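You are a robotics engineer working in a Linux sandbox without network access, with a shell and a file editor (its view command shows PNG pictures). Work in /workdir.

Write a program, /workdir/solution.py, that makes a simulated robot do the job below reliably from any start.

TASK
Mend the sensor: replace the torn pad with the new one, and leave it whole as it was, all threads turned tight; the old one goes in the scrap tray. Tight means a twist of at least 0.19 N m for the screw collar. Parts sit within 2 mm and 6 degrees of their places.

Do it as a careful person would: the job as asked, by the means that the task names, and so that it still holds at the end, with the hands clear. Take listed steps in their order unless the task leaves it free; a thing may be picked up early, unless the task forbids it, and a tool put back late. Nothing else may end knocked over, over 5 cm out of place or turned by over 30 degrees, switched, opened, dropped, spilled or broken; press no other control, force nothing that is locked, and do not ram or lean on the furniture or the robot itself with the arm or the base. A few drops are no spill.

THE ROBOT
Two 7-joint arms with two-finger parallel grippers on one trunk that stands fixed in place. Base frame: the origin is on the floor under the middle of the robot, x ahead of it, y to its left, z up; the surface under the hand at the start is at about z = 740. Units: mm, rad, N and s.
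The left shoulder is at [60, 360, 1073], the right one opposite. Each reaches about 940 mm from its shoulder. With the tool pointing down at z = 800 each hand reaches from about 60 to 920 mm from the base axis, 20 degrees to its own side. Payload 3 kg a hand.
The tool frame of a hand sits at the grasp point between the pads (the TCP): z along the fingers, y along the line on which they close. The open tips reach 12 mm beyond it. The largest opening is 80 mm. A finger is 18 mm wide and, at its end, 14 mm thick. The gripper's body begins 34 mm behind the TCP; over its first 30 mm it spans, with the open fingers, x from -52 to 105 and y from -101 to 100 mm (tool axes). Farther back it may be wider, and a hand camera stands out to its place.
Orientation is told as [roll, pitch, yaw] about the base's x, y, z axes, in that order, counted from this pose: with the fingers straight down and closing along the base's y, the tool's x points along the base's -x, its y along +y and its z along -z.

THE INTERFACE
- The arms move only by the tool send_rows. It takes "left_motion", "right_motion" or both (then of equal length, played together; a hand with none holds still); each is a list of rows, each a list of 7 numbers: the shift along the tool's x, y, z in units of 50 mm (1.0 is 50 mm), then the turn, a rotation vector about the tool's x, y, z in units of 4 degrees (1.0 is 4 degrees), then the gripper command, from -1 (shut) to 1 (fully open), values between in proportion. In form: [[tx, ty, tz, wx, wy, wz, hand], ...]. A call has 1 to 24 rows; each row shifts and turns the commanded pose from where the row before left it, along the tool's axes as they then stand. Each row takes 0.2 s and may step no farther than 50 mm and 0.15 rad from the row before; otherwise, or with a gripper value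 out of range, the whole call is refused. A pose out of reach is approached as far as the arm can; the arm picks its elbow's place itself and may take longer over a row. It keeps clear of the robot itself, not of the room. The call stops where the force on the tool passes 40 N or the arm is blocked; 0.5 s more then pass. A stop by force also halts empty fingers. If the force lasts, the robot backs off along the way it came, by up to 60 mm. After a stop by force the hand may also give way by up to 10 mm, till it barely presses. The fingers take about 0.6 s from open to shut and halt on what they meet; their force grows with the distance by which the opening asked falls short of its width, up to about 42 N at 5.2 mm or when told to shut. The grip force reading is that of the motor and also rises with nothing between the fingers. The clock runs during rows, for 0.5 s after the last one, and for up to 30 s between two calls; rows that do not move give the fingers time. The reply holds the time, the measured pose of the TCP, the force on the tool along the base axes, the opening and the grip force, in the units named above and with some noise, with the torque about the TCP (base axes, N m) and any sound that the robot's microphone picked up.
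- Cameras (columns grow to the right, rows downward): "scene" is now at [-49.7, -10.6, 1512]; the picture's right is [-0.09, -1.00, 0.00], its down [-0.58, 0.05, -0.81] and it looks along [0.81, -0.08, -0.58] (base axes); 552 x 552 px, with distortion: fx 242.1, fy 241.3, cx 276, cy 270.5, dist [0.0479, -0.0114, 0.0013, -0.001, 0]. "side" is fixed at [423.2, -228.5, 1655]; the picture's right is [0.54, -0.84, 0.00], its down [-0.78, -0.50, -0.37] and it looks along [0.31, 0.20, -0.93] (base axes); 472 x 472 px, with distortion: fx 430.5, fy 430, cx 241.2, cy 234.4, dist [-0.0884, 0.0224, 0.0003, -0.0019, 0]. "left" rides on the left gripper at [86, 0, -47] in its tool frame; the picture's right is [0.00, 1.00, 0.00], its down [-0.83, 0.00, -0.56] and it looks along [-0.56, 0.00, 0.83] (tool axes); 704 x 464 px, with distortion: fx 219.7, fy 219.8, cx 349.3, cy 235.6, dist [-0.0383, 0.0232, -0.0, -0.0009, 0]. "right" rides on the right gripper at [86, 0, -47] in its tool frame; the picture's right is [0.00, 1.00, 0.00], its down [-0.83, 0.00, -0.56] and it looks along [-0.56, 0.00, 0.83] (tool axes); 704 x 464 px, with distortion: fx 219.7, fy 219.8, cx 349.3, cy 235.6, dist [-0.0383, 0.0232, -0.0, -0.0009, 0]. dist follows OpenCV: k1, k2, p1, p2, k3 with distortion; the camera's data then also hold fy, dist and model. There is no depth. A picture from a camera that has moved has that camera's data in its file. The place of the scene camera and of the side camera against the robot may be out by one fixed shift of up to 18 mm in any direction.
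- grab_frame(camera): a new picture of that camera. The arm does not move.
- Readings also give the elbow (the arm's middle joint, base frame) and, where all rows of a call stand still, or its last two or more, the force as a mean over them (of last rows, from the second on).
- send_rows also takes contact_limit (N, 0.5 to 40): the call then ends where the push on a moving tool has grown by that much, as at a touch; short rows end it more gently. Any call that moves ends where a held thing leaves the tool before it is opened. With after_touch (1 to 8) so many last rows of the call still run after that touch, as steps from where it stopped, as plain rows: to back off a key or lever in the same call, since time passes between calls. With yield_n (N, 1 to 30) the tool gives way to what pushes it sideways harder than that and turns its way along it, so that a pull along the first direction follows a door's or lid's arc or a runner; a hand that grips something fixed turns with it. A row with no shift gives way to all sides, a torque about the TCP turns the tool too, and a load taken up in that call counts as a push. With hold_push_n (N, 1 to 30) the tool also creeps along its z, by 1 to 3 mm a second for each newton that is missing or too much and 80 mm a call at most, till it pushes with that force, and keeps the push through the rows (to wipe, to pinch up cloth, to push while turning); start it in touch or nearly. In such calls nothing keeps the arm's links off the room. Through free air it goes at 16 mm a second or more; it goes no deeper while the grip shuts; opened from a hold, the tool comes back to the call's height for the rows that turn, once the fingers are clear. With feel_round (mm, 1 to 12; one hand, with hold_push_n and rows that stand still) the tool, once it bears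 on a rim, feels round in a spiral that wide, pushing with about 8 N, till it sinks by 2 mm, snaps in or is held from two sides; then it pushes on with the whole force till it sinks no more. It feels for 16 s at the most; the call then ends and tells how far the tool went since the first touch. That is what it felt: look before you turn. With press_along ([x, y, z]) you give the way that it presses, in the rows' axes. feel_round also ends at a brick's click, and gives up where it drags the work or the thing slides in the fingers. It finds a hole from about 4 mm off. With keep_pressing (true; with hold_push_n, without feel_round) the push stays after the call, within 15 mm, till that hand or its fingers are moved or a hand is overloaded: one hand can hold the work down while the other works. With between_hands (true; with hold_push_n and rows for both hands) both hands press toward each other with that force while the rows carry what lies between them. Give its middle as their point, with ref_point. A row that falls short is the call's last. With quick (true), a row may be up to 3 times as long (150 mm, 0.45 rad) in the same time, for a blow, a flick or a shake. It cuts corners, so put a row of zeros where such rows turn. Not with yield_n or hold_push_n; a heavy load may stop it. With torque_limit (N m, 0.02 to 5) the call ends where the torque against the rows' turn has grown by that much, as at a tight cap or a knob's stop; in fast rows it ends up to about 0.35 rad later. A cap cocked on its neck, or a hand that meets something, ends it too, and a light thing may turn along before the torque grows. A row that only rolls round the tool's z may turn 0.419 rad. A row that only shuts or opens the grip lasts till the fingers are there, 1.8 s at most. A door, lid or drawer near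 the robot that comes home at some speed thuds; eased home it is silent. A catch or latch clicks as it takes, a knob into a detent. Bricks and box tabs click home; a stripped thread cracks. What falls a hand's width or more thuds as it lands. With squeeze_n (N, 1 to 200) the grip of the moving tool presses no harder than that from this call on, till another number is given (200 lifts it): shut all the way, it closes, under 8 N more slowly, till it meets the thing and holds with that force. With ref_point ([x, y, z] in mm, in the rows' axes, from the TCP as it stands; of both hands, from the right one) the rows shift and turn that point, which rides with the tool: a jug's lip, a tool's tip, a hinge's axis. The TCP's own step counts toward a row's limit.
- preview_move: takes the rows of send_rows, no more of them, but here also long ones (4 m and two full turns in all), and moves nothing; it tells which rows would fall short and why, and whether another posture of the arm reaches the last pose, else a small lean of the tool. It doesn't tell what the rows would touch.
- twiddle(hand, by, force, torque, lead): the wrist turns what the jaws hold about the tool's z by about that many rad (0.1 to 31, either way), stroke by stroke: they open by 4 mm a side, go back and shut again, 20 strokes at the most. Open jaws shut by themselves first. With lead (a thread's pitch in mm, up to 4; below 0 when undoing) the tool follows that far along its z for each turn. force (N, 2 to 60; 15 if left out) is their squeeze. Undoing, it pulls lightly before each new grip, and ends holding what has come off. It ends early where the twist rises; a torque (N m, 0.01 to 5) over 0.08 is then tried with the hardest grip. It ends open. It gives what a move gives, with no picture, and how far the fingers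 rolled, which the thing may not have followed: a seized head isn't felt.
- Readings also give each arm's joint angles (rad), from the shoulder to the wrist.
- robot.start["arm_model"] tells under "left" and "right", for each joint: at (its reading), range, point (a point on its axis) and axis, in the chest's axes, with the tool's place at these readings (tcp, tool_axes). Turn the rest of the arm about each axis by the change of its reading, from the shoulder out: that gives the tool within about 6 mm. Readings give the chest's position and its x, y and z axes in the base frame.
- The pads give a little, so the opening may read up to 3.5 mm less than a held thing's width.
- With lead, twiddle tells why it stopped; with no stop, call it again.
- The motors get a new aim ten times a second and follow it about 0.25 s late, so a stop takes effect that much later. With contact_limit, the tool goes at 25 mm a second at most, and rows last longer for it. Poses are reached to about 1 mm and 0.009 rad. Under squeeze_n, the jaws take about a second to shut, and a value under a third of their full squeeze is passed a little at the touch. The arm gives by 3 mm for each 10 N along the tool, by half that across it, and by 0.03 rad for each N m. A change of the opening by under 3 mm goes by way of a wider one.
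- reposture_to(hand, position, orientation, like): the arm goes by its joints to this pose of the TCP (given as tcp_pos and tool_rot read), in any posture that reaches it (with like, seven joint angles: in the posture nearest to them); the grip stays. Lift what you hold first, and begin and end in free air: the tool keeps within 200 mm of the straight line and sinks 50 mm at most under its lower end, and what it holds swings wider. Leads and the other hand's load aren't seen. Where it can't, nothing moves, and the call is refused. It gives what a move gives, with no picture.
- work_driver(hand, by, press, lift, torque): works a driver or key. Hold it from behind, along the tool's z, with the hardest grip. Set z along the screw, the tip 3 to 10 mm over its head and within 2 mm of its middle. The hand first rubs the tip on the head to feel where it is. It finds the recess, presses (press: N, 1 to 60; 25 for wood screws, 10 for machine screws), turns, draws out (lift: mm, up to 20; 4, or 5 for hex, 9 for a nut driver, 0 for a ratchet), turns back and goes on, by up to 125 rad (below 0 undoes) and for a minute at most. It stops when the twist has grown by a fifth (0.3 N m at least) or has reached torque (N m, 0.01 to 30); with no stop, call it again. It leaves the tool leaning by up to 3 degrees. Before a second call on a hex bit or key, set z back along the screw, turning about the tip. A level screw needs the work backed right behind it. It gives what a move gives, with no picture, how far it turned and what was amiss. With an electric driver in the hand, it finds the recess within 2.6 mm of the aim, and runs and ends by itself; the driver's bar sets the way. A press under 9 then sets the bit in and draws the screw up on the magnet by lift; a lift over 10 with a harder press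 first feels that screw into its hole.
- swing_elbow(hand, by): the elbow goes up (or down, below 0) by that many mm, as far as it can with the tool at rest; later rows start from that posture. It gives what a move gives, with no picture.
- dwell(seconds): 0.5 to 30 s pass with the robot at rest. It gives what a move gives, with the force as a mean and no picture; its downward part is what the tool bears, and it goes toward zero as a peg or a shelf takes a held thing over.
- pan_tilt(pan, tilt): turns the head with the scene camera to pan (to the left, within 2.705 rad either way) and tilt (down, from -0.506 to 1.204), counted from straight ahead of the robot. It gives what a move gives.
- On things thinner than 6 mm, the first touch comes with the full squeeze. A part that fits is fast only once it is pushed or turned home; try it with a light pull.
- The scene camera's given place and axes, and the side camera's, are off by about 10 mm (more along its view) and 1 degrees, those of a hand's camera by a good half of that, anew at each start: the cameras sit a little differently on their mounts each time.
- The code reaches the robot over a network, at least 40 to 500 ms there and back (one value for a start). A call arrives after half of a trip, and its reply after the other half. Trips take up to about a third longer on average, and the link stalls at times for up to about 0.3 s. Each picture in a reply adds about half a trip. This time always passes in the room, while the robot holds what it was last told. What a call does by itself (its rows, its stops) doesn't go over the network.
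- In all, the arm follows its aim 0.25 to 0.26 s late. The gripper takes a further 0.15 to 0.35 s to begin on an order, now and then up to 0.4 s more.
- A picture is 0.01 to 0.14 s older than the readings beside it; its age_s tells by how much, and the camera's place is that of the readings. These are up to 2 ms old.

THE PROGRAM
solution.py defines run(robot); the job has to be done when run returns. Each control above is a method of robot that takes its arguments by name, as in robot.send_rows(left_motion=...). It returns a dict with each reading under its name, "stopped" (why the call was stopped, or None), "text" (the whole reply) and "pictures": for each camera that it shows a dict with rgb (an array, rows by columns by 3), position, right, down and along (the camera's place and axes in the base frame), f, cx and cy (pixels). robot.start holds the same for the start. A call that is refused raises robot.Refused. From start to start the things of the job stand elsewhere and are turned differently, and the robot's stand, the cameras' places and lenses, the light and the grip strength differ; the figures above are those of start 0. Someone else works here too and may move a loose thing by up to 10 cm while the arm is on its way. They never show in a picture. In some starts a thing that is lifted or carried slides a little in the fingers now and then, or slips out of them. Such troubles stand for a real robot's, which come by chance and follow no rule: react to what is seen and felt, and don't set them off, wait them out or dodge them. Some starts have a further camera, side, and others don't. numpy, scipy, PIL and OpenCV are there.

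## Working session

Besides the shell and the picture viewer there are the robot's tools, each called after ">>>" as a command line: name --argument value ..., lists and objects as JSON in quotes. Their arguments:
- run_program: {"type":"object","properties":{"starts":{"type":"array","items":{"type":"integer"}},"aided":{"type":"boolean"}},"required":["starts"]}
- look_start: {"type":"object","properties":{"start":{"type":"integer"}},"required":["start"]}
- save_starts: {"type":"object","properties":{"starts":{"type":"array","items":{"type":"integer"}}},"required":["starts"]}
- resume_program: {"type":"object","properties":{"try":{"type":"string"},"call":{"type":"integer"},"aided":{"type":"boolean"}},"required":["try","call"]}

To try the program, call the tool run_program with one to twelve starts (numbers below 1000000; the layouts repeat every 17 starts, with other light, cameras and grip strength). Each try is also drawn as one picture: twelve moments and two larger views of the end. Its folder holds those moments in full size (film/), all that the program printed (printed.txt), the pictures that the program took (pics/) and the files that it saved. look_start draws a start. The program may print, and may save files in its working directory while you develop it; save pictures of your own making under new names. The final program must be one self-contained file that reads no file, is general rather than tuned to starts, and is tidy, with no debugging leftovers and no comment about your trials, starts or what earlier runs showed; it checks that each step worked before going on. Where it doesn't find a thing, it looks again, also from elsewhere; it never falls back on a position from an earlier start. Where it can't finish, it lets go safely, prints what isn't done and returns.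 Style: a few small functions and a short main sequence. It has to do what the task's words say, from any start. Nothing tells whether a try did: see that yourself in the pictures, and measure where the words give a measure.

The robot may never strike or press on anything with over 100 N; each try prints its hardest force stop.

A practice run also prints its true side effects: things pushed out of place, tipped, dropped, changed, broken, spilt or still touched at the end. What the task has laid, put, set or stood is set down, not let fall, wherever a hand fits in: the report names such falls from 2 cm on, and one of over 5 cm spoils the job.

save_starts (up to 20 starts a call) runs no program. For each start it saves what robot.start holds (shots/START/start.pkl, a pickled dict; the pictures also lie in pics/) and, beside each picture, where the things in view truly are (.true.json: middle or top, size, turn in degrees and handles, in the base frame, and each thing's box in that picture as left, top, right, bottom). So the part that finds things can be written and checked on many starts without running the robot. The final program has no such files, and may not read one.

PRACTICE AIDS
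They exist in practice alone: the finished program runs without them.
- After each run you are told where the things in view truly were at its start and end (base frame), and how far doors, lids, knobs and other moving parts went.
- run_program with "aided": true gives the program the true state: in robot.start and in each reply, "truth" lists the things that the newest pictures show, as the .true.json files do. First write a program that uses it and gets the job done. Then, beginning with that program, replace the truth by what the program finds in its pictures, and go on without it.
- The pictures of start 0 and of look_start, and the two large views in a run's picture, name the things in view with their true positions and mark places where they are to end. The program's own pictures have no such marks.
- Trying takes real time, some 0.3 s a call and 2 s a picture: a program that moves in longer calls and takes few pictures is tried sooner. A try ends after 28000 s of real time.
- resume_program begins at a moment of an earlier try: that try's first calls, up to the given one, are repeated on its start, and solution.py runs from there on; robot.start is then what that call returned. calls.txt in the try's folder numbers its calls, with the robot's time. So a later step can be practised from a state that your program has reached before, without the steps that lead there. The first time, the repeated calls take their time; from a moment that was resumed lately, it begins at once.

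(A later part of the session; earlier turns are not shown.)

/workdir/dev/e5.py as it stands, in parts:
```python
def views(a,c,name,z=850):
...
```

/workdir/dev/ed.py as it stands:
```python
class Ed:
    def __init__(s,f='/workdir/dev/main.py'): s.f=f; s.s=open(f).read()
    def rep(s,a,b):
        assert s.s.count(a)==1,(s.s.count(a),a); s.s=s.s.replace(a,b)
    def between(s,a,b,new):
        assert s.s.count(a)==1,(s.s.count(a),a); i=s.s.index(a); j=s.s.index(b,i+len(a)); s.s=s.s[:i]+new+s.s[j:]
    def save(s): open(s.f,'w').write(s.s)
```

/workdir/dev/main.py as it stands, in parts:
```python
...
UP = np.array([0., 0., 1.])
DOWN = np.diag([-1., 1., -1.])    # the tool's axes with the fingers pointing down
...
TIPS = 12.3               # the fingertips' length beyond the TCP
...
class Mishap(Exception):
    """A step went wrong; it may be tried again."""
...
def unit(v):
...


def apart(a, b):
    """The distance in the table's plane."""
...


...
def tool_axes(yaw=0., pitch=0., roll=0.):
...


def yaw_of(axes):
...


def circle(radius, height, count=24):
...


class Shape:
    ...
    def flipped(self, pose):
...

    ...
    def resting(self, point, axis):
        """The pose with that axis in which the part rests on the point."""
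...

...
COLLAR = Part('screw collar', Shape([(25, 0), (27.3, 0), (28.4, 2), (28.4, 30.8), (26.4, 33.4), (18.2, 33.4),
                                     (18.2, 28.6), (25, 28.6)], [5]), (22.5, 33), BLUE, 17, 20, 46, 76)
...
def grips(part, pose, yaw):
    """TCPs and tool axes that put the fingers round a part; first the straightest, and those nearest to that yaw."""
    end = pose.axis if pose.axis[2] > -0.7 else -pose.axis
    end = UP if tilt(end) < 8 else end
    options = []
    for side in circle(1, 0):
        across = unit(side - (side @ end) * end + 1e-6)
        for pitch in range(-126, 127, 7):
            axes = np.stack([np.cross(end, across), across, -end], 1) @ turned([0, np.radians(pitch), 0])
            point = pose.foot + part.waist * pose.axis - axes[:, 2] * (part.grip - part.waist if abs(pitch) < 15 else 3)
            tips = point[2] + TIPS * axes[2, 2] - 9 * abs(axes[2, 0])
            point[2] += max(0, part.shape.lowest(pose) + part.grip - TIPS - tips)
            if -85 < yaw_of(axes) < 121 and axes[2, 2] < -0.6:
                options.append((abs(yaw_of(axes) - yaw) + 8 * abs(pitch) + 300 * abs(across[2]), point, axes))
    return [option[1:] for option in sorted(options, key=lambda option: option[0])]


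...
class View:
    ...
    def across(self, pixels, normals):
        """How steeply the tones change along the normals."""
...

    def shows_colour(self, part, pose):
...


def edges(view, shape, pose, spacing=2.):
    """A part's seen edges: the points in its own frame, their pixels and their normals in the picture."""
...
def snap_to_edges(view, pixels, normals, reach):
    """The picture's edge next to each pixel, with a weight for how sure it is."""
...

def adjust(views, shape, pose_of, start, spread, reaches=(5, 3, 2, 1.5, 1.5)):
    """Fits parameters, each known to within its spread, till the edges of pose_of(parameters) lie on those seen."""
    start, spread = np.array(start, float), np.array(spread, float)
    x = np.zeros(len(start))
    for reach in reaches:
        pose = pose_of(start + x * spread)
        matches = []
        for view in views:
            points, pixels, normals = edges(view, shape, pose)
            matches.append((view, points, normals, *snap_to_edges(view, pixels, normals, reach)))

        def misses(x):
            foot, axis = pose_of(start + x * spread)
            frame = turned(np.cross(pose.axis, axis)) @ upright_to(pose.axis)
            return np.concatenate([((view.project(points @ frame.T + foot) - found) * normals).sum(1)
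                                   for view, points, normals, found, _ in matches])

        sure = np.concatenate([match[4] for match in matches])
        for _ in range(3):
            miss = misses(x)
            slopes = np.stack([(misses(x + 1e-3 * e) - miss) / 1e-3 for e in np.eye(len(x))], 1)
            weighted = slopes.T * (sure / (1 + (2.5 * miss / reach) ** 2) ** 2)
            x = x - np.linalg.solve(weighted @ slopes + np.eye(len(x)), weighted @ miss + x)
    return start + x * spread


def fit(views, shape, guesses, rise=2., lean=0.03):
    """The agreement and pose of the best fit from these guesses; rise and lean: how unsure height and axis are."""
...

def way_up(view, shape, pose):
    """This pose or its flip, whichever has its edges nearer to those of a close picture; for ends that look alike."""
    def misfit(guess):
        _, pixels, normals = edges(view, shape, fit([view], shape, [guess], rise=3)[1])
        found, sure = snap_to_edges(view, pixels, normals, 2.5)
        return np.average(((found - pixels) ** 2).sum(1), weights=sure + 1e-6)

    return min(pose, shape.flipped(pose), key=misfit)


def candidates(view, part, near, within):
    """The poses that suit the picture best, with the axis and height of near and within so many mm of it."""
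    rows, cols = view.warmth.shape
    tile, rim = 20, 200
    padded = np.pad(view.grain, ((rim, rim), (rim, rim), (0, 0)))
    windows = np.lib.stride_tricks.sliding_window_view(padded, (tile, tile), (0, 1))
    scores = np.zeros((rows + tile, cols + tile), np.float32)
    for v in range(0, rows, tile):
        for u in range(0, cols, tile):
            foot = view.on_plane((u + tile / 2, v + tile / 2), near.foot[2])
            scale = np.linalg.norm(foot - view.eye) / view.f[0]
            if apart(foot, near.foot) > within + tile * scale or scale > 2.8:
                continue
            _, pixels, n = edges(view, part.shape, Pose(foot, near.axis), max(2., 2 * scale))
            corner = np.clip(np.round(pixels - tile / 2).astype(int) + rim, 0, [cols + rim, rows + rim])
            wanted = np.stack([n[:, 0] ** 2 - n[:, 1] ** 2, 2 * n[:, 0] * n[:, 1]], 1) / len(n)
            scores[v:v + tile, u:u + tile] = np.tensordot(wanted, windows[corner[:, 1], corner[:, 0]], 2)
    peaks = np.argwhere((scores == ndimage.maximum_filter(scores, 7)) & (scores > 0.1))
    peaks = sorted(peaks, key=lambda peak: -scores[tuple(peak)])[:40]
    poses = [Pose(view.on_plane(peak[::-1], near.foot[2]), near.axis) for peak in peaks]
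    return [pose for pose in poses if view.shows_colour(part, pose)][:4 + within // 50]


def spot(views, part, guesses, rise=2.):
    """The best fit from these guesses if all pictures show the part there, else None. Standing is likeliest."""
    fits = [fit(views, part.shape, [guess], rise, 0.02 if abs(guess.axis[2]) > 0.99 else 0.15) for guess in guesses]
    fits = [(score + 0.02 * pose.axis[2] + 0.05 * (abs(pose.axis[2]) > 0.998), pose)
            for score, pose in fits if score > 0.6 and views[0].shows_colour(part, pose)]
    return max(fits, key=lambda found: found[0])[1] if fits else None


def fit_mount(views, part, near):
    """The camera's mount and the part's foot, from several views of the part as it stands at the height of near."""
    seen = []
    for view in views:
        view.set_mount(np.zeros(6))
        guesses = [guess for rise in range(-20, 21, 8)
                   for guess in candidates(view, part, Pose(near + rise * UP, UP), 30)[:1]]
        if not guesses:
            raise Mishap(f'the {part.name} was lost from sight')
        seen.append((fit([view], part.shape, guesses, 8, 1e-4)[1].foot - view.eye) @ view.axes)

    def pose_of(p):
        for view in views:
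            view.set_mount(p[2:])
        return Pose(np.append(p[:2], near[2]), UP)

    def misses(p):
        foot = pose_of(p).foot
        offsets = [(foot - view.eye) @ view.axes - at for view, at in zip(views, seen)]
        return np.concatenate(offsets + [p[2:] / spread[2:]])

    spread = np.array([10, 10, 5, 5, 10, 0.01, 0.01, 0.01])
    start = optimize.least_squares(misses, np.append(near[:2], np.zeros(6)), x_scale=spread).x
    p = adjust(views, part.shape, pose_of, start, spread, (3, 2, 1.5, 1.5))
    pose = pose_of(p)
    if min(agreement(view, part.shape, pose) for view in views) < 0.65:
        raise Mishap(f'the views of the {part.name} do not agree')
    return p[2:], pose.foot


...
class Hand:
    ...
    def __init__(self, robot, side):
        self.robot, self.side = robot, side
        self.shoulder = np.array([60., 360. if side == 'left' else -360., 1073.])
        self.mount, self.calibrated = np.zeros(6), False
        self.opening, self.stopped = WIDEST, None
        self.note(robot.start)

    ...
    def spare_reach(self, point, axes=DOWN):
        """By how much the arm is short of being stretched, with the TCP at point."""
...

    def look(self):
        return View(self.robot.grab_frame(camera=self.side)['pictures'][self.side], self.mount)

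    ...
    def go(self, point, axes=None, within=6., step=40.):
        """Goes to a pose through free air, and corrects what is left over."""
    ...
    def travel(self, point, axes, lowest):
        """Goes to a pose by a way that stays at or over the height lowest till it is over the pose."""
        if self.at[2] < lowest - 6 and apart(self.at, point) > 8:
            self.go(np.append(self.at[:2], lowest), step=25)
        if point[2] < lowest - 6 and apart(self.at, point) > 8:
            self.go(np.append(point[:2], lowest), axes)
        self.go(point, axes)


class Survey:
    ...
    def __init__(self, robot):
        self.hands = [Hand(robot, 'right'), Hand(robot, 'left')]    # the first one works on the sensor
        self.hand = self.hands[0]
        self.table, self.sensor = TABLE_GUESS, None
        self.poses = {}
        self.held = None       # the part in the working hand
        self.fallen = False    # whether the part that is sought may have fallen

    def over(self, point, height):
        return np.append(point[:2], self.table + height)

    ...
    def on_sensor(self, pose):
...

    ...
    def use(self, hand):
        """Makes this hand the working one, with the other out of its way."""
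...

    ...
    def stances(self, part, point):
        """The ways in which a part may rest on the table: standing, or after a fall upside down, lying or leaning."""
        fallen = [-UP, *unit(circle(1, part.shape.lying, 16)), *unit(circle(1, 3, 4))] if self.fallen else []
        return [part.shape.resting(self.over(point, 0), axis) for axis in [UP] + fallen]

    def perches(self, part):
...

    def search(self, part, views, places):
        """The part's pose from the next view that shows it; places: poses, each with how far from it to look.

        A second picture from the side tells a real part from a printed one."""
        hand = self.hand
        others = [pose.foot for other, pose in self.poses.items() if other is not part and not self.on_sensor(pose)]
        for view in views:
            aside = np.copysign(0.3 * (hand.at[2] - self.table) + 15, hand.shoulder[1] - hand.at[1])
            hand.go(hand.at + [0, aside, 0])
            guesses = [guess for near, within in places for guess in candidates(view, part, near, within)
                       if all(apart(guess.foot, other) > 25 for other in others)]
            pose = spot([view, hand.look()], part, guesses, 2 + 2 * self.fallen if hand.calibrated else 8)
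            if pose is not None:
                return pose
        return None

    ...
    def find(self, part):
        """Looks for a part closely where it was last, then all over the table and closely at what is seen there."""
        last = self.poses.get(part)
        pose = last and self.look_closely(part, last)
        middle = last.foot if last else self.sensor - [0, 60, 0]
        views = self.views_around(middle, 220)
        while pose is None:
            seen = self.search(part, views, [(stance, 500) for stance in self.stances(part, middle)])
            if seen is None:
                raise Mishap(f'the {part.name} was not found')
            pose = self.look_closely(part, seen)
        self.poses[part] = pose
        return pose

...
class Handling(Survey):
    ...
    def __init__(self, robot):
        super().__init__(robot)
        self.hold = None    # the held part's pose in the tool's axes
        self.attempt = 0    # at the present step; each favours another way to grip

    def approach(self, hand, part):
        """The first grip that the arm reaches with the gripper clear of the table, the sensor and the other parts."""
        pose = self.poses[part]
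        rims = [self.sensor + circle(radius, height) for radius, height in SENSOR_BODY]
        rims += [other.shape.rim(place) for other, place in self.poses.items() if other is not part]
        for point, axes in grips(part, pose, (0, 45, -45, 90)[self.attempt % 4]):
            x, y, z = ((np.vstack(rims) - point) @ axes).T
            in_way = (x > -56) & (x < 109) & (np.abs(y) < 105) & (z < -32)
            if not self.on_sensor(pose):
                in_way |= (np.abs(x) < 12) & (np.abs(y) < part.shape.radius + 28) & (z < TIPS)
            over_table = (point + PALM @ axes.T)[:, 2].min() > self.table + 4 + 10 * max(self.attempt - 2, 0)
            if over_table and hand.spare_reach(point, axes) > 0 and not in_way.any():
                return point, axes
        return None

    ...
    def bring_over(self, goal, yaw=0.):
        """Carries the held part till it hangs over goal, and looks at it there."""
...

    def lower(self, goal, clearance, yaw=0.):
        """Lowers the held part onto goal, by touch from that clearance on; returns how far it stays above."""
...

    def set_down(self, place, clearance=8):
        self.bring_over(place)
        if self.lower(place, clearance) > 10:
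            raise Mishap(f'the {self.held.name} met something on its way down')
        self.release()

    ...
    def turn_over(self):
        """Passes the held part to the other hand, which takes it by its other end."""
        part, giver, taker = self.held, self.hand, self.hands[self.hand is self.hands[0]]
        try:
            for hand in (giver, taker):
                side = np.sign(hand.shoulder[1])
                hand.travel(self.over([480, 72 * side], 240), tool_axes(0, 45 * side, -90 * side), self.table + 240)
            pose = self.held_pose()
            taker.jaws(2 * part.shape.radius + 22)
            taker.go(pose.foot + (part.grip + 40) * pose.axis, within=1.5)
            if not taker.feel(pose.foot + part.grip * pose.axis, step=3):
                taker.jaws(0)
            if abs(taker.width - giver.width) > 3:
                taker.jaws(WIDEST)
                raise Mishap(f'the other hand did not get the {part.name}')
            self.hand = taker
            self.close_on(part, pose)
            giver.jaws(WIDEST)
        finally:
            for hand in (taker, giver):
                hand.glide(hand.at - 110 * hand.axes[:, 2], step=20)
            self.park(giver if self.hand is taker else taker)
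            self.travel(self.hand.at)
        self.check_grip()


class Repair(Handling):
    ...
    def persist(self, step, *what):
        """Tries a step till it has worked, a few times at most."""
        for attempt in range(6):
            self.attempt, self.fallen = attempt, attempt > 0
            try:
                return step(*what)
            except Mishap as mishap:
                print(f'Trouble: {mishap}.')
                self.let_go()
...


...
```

```bash
cd /workdir; cp dev/main.py dev/main_042.py; cat > /tmp/e10.py <<'E'
import sys; sys.path.insert(0,'/workdir/dev')
from ed import Ed
e=Ed()
e.between("def way_up(view, shape, pose):","def candidates(",'''def way_up(view, shape, pose):
    """This pose or its flip, whichever has its edges nearer to those of a close picture; for ends that look alike."""
    return min(pose, shape.flipped(pose), key=lambda each: misfit(view, shape, fit([view], shape, [each], rise=3)[1]))


''')
e.rep('''def adjust(views, shape''','''def misfit(view, shape, pose):
    """The mean squared distance, in pixels, from the part's edges to the nearest ones in the picture."""
    _, pixels, normals = edges(view, shape, pose)
    found, sure = snap_to_edges(view, pixels, normals, 2.5)
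    return np.average(((found - pixels) ** 2).sum(1), weights=sure + 1e-6)


def adjust(views, shape''')
e.between("def spot(views, part, guesses, rise=2.):","def fit_mount(",'''def spot(views, part, guesses, rise=2.):
    """The best fit from these guesses if all pictures show the part there, else None. Standing is likeliest."""
    def worth(found):
        score, pose = found
        standing = 0.02 * pose.axis[2] + 0.05 * (abs(pose.axis[2]) > 0.998)
        return score + standing - 0.3 * np.mean([misfit(view, part.shape, pose) for view in views])

    fits = [fit(views, part.shape, [guess], rise, 0.02 if abs(guess.axis[2]) > 0.99 else 0.15) for guess in guesses]
    fits = [(score, pose) for score, pose in fits if score > 0.6 and views[0].shows_colour(part, pose)]
    return max(fits, key=worth)[1] if fits else None


''')
# yaw range per hand
e.rep("            if -85 < yaw_of(axes) < 121 and axes[2, 2] < -0.6:\n","            if axes[2, 2] < -0.6:\n")
e.rep('''        self.shoulder = np.array([60., 360. if side == 'left' else -360., 1073.])
''','''        self.inward = -1 if side == 'left' else 1    # the sign of y, and of yaws, toward the other arm
        self.shoulder = np.array([60., -360. * self.inward, 1073.])
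''')
e.rep('''    def look(self):
''','''    def reaches(self, point, axes):
        """Whether the arm gets to this pose. The wrist turns much farther inward than outward."""
        yaw, (ahead, aside, _) = self.inward * yaw_of(axes), point - self.shoulder
        return self.spare_reach(point, axes) > 0 and np.degrees(np.arctan2(self.inward * aside, ahead)) - 110 < yaw < 165

    def look(self):
''')
e.rep("            if over_table and hand.spare_reach(point, axes) > 0 and not in_way.any():","            if over_table and hand.reaches(point, axes) and not in_way.any():")
e.rep("                in_way |= (np.abs(x) < 12) & (np.abs(y) < part.shape.radius + 28) & (z < TIPS)","                in_way |= (np.abs(x) < 12) & (np.abs(np.abs(y) - part.shape.radius - 13) < 15) & (z < TIPS)")
e.rep('''                side = np.sign(hand.shoulder[1])
''','''                side = -hand.inward
''')
# stances
e.rep('''        fallen = [-UP, *unit(circle(1, part.shape.lying, 16)), *unit(circle(1, 3, 4))] if self.fallen else []
        return [part.shape.resting(self.over(point, 0), axis) for axis in [UP] + fallen]
''','''        axes = [UP]
        if self.fallen:
            axes += [-UP, *unit(circle(1, part.shape.lying, 16)), *unit(circle(1, 3, 4))]
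        if self.attempt > 1:
            axes += [*unit(circle(1, 0.45, 16)), *unit(circle(1, 1.2, 12))]
        return [part.shape.resting(self.over(point, 0), axis) for axis in axes]
''')
e.rep('''        self.fallen = False    # whether the part that is sought may have fallen
''','''        self.fallen = False    # whether the part that is sought may have fallen
        self.attempt = 0       # at the present step; later ones look for rarer poses and favour other grips
''')
e.rep('''        self.attempt = 0    # at the present step; each favours another way to grip
''','')
# ghosts
e.rep('''        others = [pose.foot for other, pose in self.poses.items() if other is not part and not self.on_sensor(pose)]
        for view in views:''','''        for view in views:''')
e.rep("                       if all(apart(guess.foot, other) > 25 for other in others)]","                       if self.has_room(part, guess)]")
e.rep('''    def search(self, part, views, places):''','''    def has_room(self, part, pose):
        """Whether the part could be there, without being inside the sensor's body or another part."""
        middle = pose.foot + part.shape.height / 2 * pose.axis
        taken = [place.foot for other, place in self.poses.items() if other is not part and not self.on_sensor(place)]
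        if self.sensor is not None and middle[2] < self.table + COLLAR.seat:
            taken.append(self.sensor)
        return all(apart(middle, foot) > 25 for foot in taken)

    def search(self, part, views, places):''')
# set down the other way round
e.rep('''    def set_down(self, place, clearance=8):
        self.bring_over(place)
        if self.lower(place, clearance) > 10:''','''    def set_down(self, place, clearance=8):
        """Stands the held part there. One that the palm keeps from standing is laid so that it can be stood next."""
        yaw = 140 * self.hand.inward * (self.hold.axis[0] < -0.7)
        self.bring_over(place, yaw)
        if self.lower(place, clearance, yaw) > 10:''')
e.save()
E
python /tmp/e10.py; awk 'length>120{print FILENAME":"FNR": "length}' dev/main.py; python -c "
import sys; sys.path.insert(0,'dev'); import main"
```

```text
dev/main.py:401: 121
```

```bash
cd /workdir; cat > /tmp/e11.py <<'E'
import sys; sys.path.insert(0,'/workdir/dev')
from ed import Ed
e=Ed()
e.between("        yaw, (ahead, aside, _) =","    def look(self):",'''        ahead, aside, _ = point - self.shoulder
        swing = np.degrees(np.arctan2(self.inward * aside, ahead))
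        return self.spare_reach(point, axes) > 0 and swing - 110 < self.inward * yaw_of(axes) < 165

''')
e.rep('''            self.go(np.append(self.at[:2], lowest), step=25)
''','''            self.go(np.append(self.at[:2], lowest), step=25)
        if abs(yaw_of(axes) - yaw_of(self.axes)) > 170:    # the shorter way round would meet the wrist's stop
            self.go(self.at, DOWN)
''')
e.save()
E
python /tmp/e11.py; awk 'length>120{print FILENAME":"FNR": "length}' dev/main.py; cat dev/main.py dev/debug.py dev/test_drop.py > solution.py; python -c "import solution"
```

```text
(no output)
```

>>> run_program --starts '[60,62,63,65]' --aided true

```text
start 60: the program ran to its end; ended at 701 s after 326 calls; force stops 0; side effects: none; picture: runs/043_start60/film.png
truly, at the start (base frame, mm): new pad middle [548.0, -194.0, 755.0], turned -25.0 degrees; clamp ring middle [670.0, -100.0, 810.0], turned -90.0 degrees; screw collar middle [670.0, -100.0, 802.0], turned -90.0 degrees; torn pad middle [670.0, -100.0, 807.0], turned -90.0 degrees; scrap top [651.0, 51.0, 744.0], turned -94.0 degrees; scrap tray middle [651.0, 51.0, 754.0], turned -94.0 degrees; spares dish middle [654.0, -335.0, 747.0], turned -73.0 degrees; cradle bracket middle [430.0, -160.0, 760.0], turned 92.0 degrees; touch sensor leaflet middle [882.0, -43.0, 873.0], turned -91.0 degrees
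truly, at the end (base frame, mm): new pad middle [670.0, -100.0, 807.0], turned -102.0 degrees; clamp ring middle [671.0, -100.0, 810.0], turned -124.0 degrees; screw collar middle [727.0, -72.0, 762.0], turned -135.0 degrees; torn pad middle [652.0, 50.0, 759.0], turned -80.0 degrees; scrap top [651.0, 51.0, 744.0], turned -94.0 degrees; touch sensor leaflet middle [882.0, -43.0, 873.0], turned -91.0 degrees; scrap tray middle [651.0, 51.0, 754.0], turned -94.0 degrees; spares dish middle [654.0, -335.0, 747.0], turned -73.0 degrees; cradle bracket middle [430.0, -160.0, 760.0], turned 92.0 degrees
TEST drop new pad tilt
TEST ok new pad
Trouble: the clamp ring is no longer where it was seen.
TEST drop clamp ring near
TEST ok clamp ring
TEST drop screw collar near
Trouble: the gripper cannot get at the screw collar.
Trouble: the gripper cannot get at the screw collar.
Trouble: the gripper cannot get at the screw collar.
Trouble: the gripper cannot get at the screw collar.
Trouble: the gripper cannot get at the screw collar.
Trouble: the gripper cannot get at the screw collar.
TEST FAILED it went wrong too often

start 62: the program ran to its end; ended at 1038 s after 455 calls; force stops 0; side effects: none; picture: runs/043_start62/film.png
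truly, at the start (base frame, mm): new pad middle [540.0, -173.0, 755.0], turned 154.0 degrees; clamp ring middle [670.0, -150.0, 810.0], turned -90.0 degrees; screw collar middle [670.0, -150.0, 802.0], turned -90.0 degrees; torn pad middle [670.0, -150.0, 807.0], turned -90.0 degrees; scrap top [661.0, 24.0, 744.0], turned -71.0 degrees; cradle bracket middle [430.0, -210.0, 760.0], turned 91.0 degrees; spares dish middle [608.0, -361.0, 747.0], turned -110.0 degrees; scrap tray middle [661.0, 24.0, 754.0], turned -71.0 degrees
truly, at the end (base frame, mm): new pad middle [670.0, -151.0, 807.0], turned 155.0 degrees; clamp ring middle [669.0, -151.0, 810.0], turned 21.0 degrees; screw collar middle [670.0, -150.0, 802.0], turned 4.0 degrees; torn pad middle [661.0, 27.0, 759.0], turned -93.0 degrees; scrap top [661.0, 29.0, 744.0], turned -73.0 degrees; scrap tray middle [661.0, 29.0, 754.0], turned -73.0 degrees; spares dish middle [608.0, -361.0, 747.0], turned -110.0 degrees; touch sensor leaflet middle [927.0, -114.0, 873.0], turned -104.0 degrees; cradle bracket middle [430.0, -210.0, 760.0], turned 91.0 degrees; roller middle [590.0, 825.0, 770.0], turned -90.0 degrees
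TEST drop new pad near
TEST ok new pad
TEST drop clamp ring tilt
Trouble: the clamp ring is no longer where it was seen.
TEST ok clamp ring
TEST drop screw collar near
Trouble: the screw collar is not rightly between the fingers.
TEST ok screw collar

start 63: the program ran to its end; ended at 1560 s after 618 calls; force stops 0; side effects: none; picture: runs/043_start63/film.png
truly, at the start (base frame, mm): new pad middle [745.0, -62.0, 755.0], turned 63.0 degrees; clamp ring middle [720.0, 50.0, 810.0], turned -90.0 degrees; screw collar middle [720.0, 50.0, 802.0], turned -90.0 degrees; torn pad middle [720.0, 50.0, 807.0], turned -90.0 degrees; scrap top [692.0, 321.0, 744.0], turned -91.0 degrees; spares dish middle [624.0, -89.0, 747.0], turned -53.0 degrees; scrap tray middle [692.0, 321.0, 754.0], turned -91.0 degrees; cradle bracket middle [480.0, -10.0, 760.0], turned 92.0 degrees; touch sensor leaflet middle [955.0, -3.0, 873.0], turned -92.0 degrees
truly, at the end (base frame, mm): new pad middle [720.0, 50.0, 807.0], turned 31.0 degrees; clamp ring middle [550.0, 263.0, 744.0], turned -80.0 degrees; screw collar middle [591.0, 53.0, 756.0], turned -141.0 degrees; torn pad middle [693.0, 323.0, 759.0], turned -90.0 degrees; scrap top [690.0, 322.0, 744.0], turned -91.0 degrees; scrap tray middle [690.0, 322.0, 754.0], turned -91.0 degrees; cradle bracket middle [480.0, -10.0, 760.0], turned 92.0 degrees; spares dish middle [626.0, -90.0, 747.0], turned -53.0 degrees
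TEST drop new pad near
Trouble: stopped in row 7 (right hand): the held thing left the tool; the commanded pose is now the measured one.
Trouble: the fingers met something on the way to the new pad.
Trouble: the fingers met something on the way to the new pad.
TEST ok new pad
TEST drop clamp ring near
Trouble: the clamp ring was not found.
Trouble: the clamp ring was not found.
Trouble: the fingers met something on the way to the clamp ring.
Trouble: the fingers met something on the way to the clamp ring.
Trouble: stopped in row 7 (right hand): the held thing left the tool; the commanded pose is now the measured one.
Trouble: stopped in row 7 (right hand): the held thing left the tool; the commanded pose is now the measured one.
TEST FAILED it went wrong too often

start 65: the program ran to its end; ended at 714 s after 369 calls; force stops 0; side effects: none; picture: runs/043_start65/film.png
truly, at the start (base frame, mm): new pad middle [673.0, -198.0, 755.0], turned -14.0 degrees; clamp ring middle [670.0, 50.0, 810.0], turned -90.0 degrees; screw collar middle [670.0, 50.0, 802.0], turned -90.0 degrees; torn pad middle [670.0, 50.0, 807.0], turned -90.0 degrees; scrap top [613.0, 233.0, 744.0], turned -116.0 degrees; scrap tray middle [613.0, 233.0, 754.0], turned -116.0 degrees; spares dish middle [552.0, -77.0, 747.0], turned -73.0 degrees; cradle bracket middle [430.0, -10.0, 760.0], turned 92.0 degrees; touch sensor leaflet middle [912.0, 70.0, 873.0], turned -87.0 degrees
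truly, at the end (base frame, mm): new pad middle [671.0, 50.0, 807.0], turned -76.0 degrees; clamp ring middle [585.0, 64.0, 763.0], turned -111.0 degrees; screw collar middle [546.0, 80.0, 756.0], turned -143.0 degrees; torn pad middle [615.0, 232.0, 759.0], turned -90.0 degrees; scrap top [613.0, 233.0, 744.0], turned -116.0 degrees; spares dish middle [552.0, -77.0, 747.0], turned -73.0 degrees; cradle bracket middle [430.0, -10.0, 760.0], turned 92.0 degrees; scrap tray middle [613.0, 233.0, 754.0], turned -116.0 degrees; touch sensor leaflet middle [912.0, 70.0, 873.0], turned -87.0 degrees
TEST drop new pad near
TEST ok new pad
TEST drop clamp ring near
Trouble: the clamp ring is no longer where it was seen.
Trouble: the clamp ring is no longer where it was seen.
Trouble: the clamp ring is no longer where it was seen.
Trouble: the clamp ring is no longer where it was seen.
Trouble: the clamp ring is no longer where it was seen.
Trouble: the clamp ring is no longer where it was seen.
TEST FAILED it went wrong too often
```

```bash
cd /workdir; for s in 60:screw 63:clamp 65:clamp; do echo "=== $s"; grep -v "= fit " runs/043_start${s%:*}/log.txt | awk "/TEST drop ${s#*:}/{p=1} p" | grep "spot\|!!!\|grasp\|\* \|lower \|way_up\|free_place " | sed 's/put_on>pick>take>//; s/; the commanded.*//' | cut -c1-190 | head -90; done
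```

```text
=== 60:screw
!!! TEST drop screw collar near
        * screw collar[717, -77, 872]t0
        * screw collar[717, -76, 857]t0
        * screw collar[726, -72, 763]t14
        * screw collar[727, -72, 762]t12
     = spot screw collar 78 [723.4, -72.4, 745.6] tilt 12.2 dir -0
!!! Trouble: the gripper cannot get at the screw collar.
     = spot screw collar 71 [722.9, -72.5, 746.0] tilt 12.4 dir -0
!!! Trouble: the gripper cannot get at the screw collar.
     = spot screw collar 139 [723.0, -72.5, 746.0] tilt 12.4 dir -0
!!! Trouble: the gripper cannot get at the screw collar.
     = spot screw collar 142 [723.0, -72.5, 746.0] tilt 12.4 dir -1
!!! Trouble: the gripper cannot get at the screw collar.
     = spot screw collar 138 [723.1, -72.6, 745.8] tilt 12.4 dir -0
!!! Trouble: the gripper cannot get at the screw collar.
     = spot screw collar 144 [723.0, -72.5, 746.0] tilt 12.4 dir -1
!!! Trouble: the gripper cannot get at the screw collar.
!!! TEST FAILED it went wrong too often
=== 63:clamp
!!! TEST drop clamp ring near
        * clamp ring[725, 79, 853]t0
        * clamp ring[782, 345, 751]t13 torn pad[692, 323, 759]t0 scrap tray[690, 322, 754]t0
        * clamp ring[780, 343, 744]t0
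     = spot clamp ring 0 None
     = spot clamp ring 151 [780.1, 345.3, 740.2] tilt 0.4
     = spot clamp ring 91 None
     = spot clamp ring 116 None
     = spot clamp ring 153 [780.5, 347.0, 740.5] tilt 0.2
     = spot clamp ring 91 None
     = spot clamp ring 117 [781.7, 345.3, 739.3] tilt 0.5
     = spot clamp ring 78 None
     = spot clamp ring 128 [780.3, 345.1, 739.7] tilt 0.5
     = spot clamp ring 95 None
     = spot clamp ring 47 None
     = spot clamp ring 124 [784.1, 346.1, 747.4] tilt 179.1
     = spot clamp ring 88 None
!!! Trouble: the clamp ring was not found.
     = spot clamp ring 0 None
     = spot clamp ring 151 [780.1, 345.1, 740.2] tilt 0.5
     = spot clamp ring 94 None
     = spot clamp ring 121 None
     = spot clamp ring 145 [781.0, 347.9, 739.6] tilt 0.4
     = spot clamp ring 93 None
     = spot clamp ring 114 [781.0, 344.9, 739.7] tilt 0.4
     = spot clamp ring 90 None
     = spot clamp ring 131 [779.7, 344.1, 740.7] tilt 0.4
     = spot clamp ring 88 None
     = spot clamp ring 69 None
     = spot clamp ring 126 [782.0, 345.1, 739.3] tilt 0.4
     = spot clamp ring 87 None
!!! Trouble: the clamp ring was not found.
     = spot clamp ring 0 None
     = spot clamp ring 337 [779.0, 342.6, 742.1] tilt 1.5
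     = spot clamp ring 217 [726.4, 298.7, 754.3] tilt 41.7 dir -2
     = spot clamp ring 240 [779.7, 344.1, 741.7] tilt 0.1
534 1370s grasp>jaws L[742.3, 348.4, 857.2] r[-0.2, 0.4, -0.3] F[-0.0, 0.0, -0.0] T-0.01 w66.9 
535 1373s grasp>go L[780.4, 344.7, 861.6] r[-0.3, -0.1, -44.9] F[0.0, -1.0, -0.0] T-0.01 w66.9 
536 1374s grasp>go L[780.6, 344.8, 788.2] r[-0.3, -0.1, -44.9] F[-0.0, 1.0, -0.0] T0.0 w66.9 
537 PIC grasp>look
538 1376s grasp>feel L[779.1, 343.7, 780.2] r[-0.4, -0.1, -44.9] F[-1.0, 1.0, 1.0] T-0.03 w66.9 >> stopped in row 5 (left hand): the force on the tool changed by as much as was asked
        * torn pad[693, 323, 759]t0
!!! Trouble: the fingers met something on the way to the clamp ring.
     = spot clamp ring 205 [780.5, 343.9, 740.6] tilt 0.7
546 1402s grasp>jaws L[796.7, 393.6, 860.0] r[0.1, 0.2, 0.0] F[-0.0, 1.0, 0.0] T0.01 w66.8 
547 1405s grasp>go L[779.6, 345.8, 860.2] r[-0.2, -0.1, 90.0] F[-0.0, -0.0, 0.0] T-0.01 w66.8 
548 1407s grasp>go L[781.0, 345.0, 788.6] r[-0.2, -0.1, 89.9] F[1.0, 0.0, -0.0] T-0.01 w66.8 
549 PIC grasp>look
550 1408s grasp>feel L[780.3, 343.7, 780.5] r[-0.2, -0.1, 89.9] F[-1.0, -0.0, 1.0] T0.02 w66.8 >> stopped in row 5 (left hand): the force on the tool changed by as much as was asked
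!!! Trouble: the fingers met something on the way to the clamp ring.
     = spot clamp ring 205 [780.4, 343.8, 740.0] tilt 1.0
558 1436s grasp>jaws L[797.3, 396.5, 861.4] r[-0.1, -0.2, 0.2] F[0.0, -1.0, -1.0] T0.03 w67.1 
559 1437s grasp>go L[779.6, 343.6, 859.9] r[-0.1, -0.2, 0.2] F[1.0, 0.0, -1.0] T0.01 w67.1 
560 1438s grasp>go L[781.6, 343.8, 786.3] r[-0.1, -0.2, 0.2] F[0.0, -0.0, -0.0] T0.01 w67.1 
561 PIC grasp>look
562 1442s grasp>feel L[777.2, 343.3, 759.0] r[-0.1, -0.2, 0.2] F[-1.0, -0.0, 0.0] T0.02 w67.1 
563 PIC grasp>look
564 1443s grasp>feel L[779.5, 343.7, 754.8] r[-0.1, -0.2, 0.2] F[0.0, -0.0, 0.0] T-0.02 w67.1 
     = way_up [779.3, 344.0, 741.3] tilt 0.5
565 1445s grasp>close_on>jaws L[779.5, 343.8, 754.8] r[-0.1, -0.2, 0.2] F[-0.0, -1.0, -0.0] T0.0 w44.2 
        * clamp ring[780, 344, 745]t0
        * clamp ring[780, 344, 765]t0
        * clamp ring[781, 344, 850]t0
        * clamp ring[556, 49, 987]t0
     = find_free_place [532.2, 196.4, 740.1]
        * clamp ring[532, 199, 847]t0
        * clamp ring[533, 197, 784]t1
        * clamp ring[533, 194, 776]t1
        * clamp ring[532, 196, 770]t1
        * clamp ring[532, 195, 763]t1
        * clamp ring[532, 195, 757]t1
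        * clamp ring[532, 196, 748]t1
        * clamp ring[533, 195, 745]t0
     = lower 0.8
        * clamp ring[533, 195, 744]t0
     = spot clamp ring 164 [533.4, 195.8, 739.8] tilt 0.2
586 1500s grasp>jaws R[549.9, 146.5, 859.2] r[-0.2, 0.2, -0.3] F[-0.0, 1.0, 0.0] T0.0 w66.9 
587 1501s grasp>go R[533.3, 195.6, 861.2] r[-0.2, 0.2, -0.3] F[-1.0, 0.0, -0.0] T0.03 w66.9 
588 1502s grasp>go R[533.0, 197.9, 786.4] r[-0.2, 0.2, -0.3] F[0.0, 0.0, -0.0] T-0.01 w66.9 
589 PIC grasp>look
590 1506s grasp>feel R[533.9, 193.1, 758.1] r[-0.2, 0.2, -0.3] F[1.0, -1.0, 0.0] T0.01 w66.9 
591 PIC grasp>look
592 1507s grasp>feel R[533.5, 195.5, 753.7] r[-0.2, 0.2, -0.3] F[1.0, 0.0, -0.0] T-0.03 w66.9 
     = way_up [533.9, 195.8, 740.0] tilt 0.4
593 1509s grasp>close_on>jaws R[533.5, 195.4, 753.6] r[-0.2, 0.2, -0.3] F[0.0, 1.0, 0.0] T0.03 w43.8 
        * clamp ring[534, 196, 765]t0
        * clamp ring[550, 265, 744]t0
!!! Trouble: stopped in row 7 (right hand): the held thing left the tool
     = spot clamp ring 180 [550.5, 265.2, 740.3] tilt 0.4
603 1539s grasp>jaws R[552.2, 146.9, 859.2] r[-0.1, 0.1, -0.3] F[0.0, -0.0, -1.0] T-0.05 w66.5 
=== 65:clamp
!!! TEST drop clamp ring near
        * clamp ring[620, 70, 852]t0
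        * clamp ring[585, 64, 763]t90 screw collar[546, 80, 756]t0
     = spot clamp ring 101 [581.4, 65.5, 760.0] tilt 90.0 dir -22
295 537s grasp>jaws R[636.4, 19.7, 858.8] r[-0.1, -0.1, -0.2] F[-0.0, -0.0, -1.0] T-0.03 w66.8 
296 538s grasp>go R[585.9, 63.8, 861.0] r[-0.2, 6.3, -21.4] F[-0.0, -0.0, -1.0] T0.0 w66.8 
297 540s grasp>go R[586.8, 64.3, 796.4] r[-0.2, 6.3, -21.4] F[-0.0, -0.0, 1.0] T-0.01 w66.8 
298 PIC grasp>look
299 543s grasp>feel R[585.3, 62.9, 770.0] r[-0.2, 6.3, -21.4] F[-0.0, 1.0, 0.0] T-0.03 w66.8 
300 PIC grasp>look
!!! Trouble: the clamp ring is no longer where it was seen.
     = spot clamp ring 107 [581.4, 65.5, 761.3] tilt 90.3 dir -22
308 562s grasp>jaws R[597.6, 14.4, 859.0] r[0.0, 0.1, 0.0] F[0.0, 0.0, -1.0] T-0.01 w66.8 
309 564s grasp>go R[585.2, 64.7, 859.7] r[2.9, 6.2, -21.4] F[1.0, -1.0, 1.0] T0.0 w66.8 
310 565s grasp>go R[587.4, 62.5, 799.1] r[3.0, 6.2, -21.4] F[0.0, 1.0, 0.0] T0.0 w66.8 
311 PIC grasp>look
312 569s grasp>feel R[585.3, 61.9, 769.7] r[3.0, 6.2, -21.4] F[-0.0, 1.0, 0.0] T0.0 w66.8 
313 PIC grasp>look
!!! Trouble: the clamp ring is no longer where it was seen.
     = spot clamp ring 240 [581.2, 65.5, 761.4] tilt 90.1 dir -22
321 598s grasp>jaws R[597.6, 13.9, 859.2] r[0.1, -0.2, 0.1] F[-1.0, -0.0, -0.0] T0.01 w66.7 
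322 600s grasp>go R[585.4, 63.7, 859.5] r[-0.5, 6.2, -21.9] F[0.0, 0.0, 0.0] T0.04 w66.7 
323 601s grasp>go R[586.5, 64.4, 797.8] r[-0.4, 6.2, -21.8] F[0.0, -0.0, 0.0] T0.04 w66.7 
324 PIC grasp>look
325 604s grasp>feel R[585.4, 62.5, 769.9] r[-0.5, 6.2, -21.9] F[-1.0, 1.0, -1.0] T-0.02 w66.7 
326 PIC grasp>look
!!! Trouble: the clamp ring is no longer where it was seen.
     = spot clamp ring 237 [581.3, 65.4, 761.0] tilt 90.5 dir -22
334 633s grasp>jaws R[597.5, 15.2, 858.8] r[0.3, 0.2, 0.0] F[-0.0, 0.0, -0.0] T0.01 w66.5 
335 634s grasp>go R[585.1, 64.0, 860.1] r[0.0, -0.8, -21.4] F[-0.0, 0.0, 1.0] T0.01 w66.5 
336 636s grasp>go R[586.4, 63.5, 797.9] r[0.0, -0.8, -21.4] F[-0.0, -0.0, 0.0] T0.03 w66.5 
337 PIC grasp>look
338 639s grasp>feel R[584.3, 63.0, 770.2] r[0.0, -0.8, -21.4] F[0.0, 0.0, 0.0] T0.04 w66.5 
339 PIC grasp>look
!!! Trouble: the clamp ring is no longer where it was seen.
     = spot clamp ring 234 [581.4, 65.6, 761.2] tilt 90.6 dir -22
347 667s grasp>jaws R[597.0, 15.1, 858.8] r[0.0, 0.1, -0.1] F[-0.0, -1.0, -0.0] T0.05 w66.9 
348 669s grasp>go R[586.5, 63.6, 860.8] r[0.0, -0.5, -21.7] F[-1.0, 0.0, -0.0] T0.0 w66.9 
349 670s grasp>go R[585.3, 63.5, 799.3] r[0.1, -0.5, -21.7] F[0.0, 1.0, -0.0] T-0.01 w66.9 
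350 PIC grasp>look
!!! Trouble: the clamp ring is no longer where it was seen.
     = spot clamp ring 227 [581.2, 65.3, 761.3] tilt 90.5 dir -22
358 700s grasp>jaws R[597.9, 15.1, 859.3] r[0.0, 0.0, -0.1] F[1.0, 0.0, 0.0] T-0.01 w66.9 
359 702s grasp>go R[584.9, 62.8, 859.3] r[4.3, 6.7, -21.1] F[-0.0, -0.0, 0.0] T0.01 w66.9 
360 703s grasp>go R[586.4, 63.6, 798.8] r[4.3, 6.7, -21.1] F[0.0, 0.0, 0.0] T0.02 w66.9 
361 PIC grasp>look
362 706s grasp>feel R[586.1, 61.9, 769.4] r[4.3, 6.7, -21.1] F[0.0, -1.0, 1.0] T-0.03 w66.9 
363 PIC grasp>look
!!! Trouble: the clamp ring is no longer where it was seen.
!!! TEST FAILED it went wrong too often
```

```bash
cd /workdir; cat > /tmp/e12.py <<'E'
import sys; sys.path.insert(0,'/workdir/dev')
from ed import Ed
e=Ed()
e.between("    def reaches(self, point, axes):","    def look(self):",'''    def easy_yaw(self, point):
        """The yaw at which the wrist is in the middle of its range, with the TCP at point."""
        ahead, aside, _ = point - self.shoulder
        return np.degrees(np.arctan2(aside, ahead)) + 45 * self.inward

    def winding(self, point, axes):
        """How many degrees the wrist is from the middle of its range at this pose."""
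        return (yaw_of(axes) - self.easy_yaw(point) + 180) % 360 - 180

    def reaches(self, point, axes):
        return self.spare_reach(point, axes) > 0 and abs(self.winding(point, axes)) < 155

''')
e.between("        if abs(yaw_of(axes) - yaw_of(self.axes)) > 170:","        if point[2] < lowest - 6",'''        if abs(self.winding(point, axes) - self.winding(self.at, self.axes)) > 150:    # or it might meet its stop
            self.go(self.at, tool_axes(self.easy_yaw(self.at)))
''')
e.rep("                options.append((abs(yaw_of(axes) - yaw) + 8 * abs(pitch) + 300 * abs(across[2]), point, axes))",
"""                swing = abs((yaw_of(axes) - yaw + 180) % 360 - 180)
                options.append((swing + 8 * abs(pitch) + 300 * abs(across[2]), point, axes))""")
e.rep("grips(part, pose, (0, 45, -45, 90)[self.attempt % 4]):","grips(part, pose, hand.inward * (0, 45, -45, 135, 90)[self.attempt % 5]):")
e.rep('''                raise Mishap(f'the {part.name} was not found')
''','''                raise Mishap(f'the {part.name} was not found')
            self.use(max(self.hands, key=lambda hand: (hand.spare_reach(seen.foot) > -10, hand is self.hand)))
''')
e.rep("        for attempt in range(6):","        for attempt in range(10):")
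e.rep("self.table + 4 + 10 * max(self.attempt - 2, 0)","self.table + 4 + 12 * (self.attempt % 3) * (self.attempt > 2)")
e.save()
E
python /tmp/e12.py; awk 'length>120{print FILENAME":"FNR": "length}' dev/main.py; grep -n "over_table" dev/main.py
```

```text
dev/main.py:683: 124
683:            over_table = (point + PALM @ axes.T)[:, 2].min() > self.table + 4 + 12 * (self.attempt % 3) * (self.attempt > 2)
684:            if over_table and hand.reaches(point, axes) and not in_way.any():
```

```bash
cd /workdir; cat > /tmp/e13.py <<'E'
import sys; sys.path.insert(0,'/workdir/dev')
from ed import Ed
e=Ed()
e.rep("self.table + 4 + 12 * (self.attempt % 3) * (self.attempt > 2)","self.table + (4, 4, 16, 32)[self.attempt % 4]")
e.save()
E
python /tmp/e13.py; awk 'length>120{print FILENAME":"FNR": "length}' dev/main.py; cat dev/main.py dev/debug.py dev/test_drop.py > solution.py; python -c "import solution"
```

```text
(no output)
```

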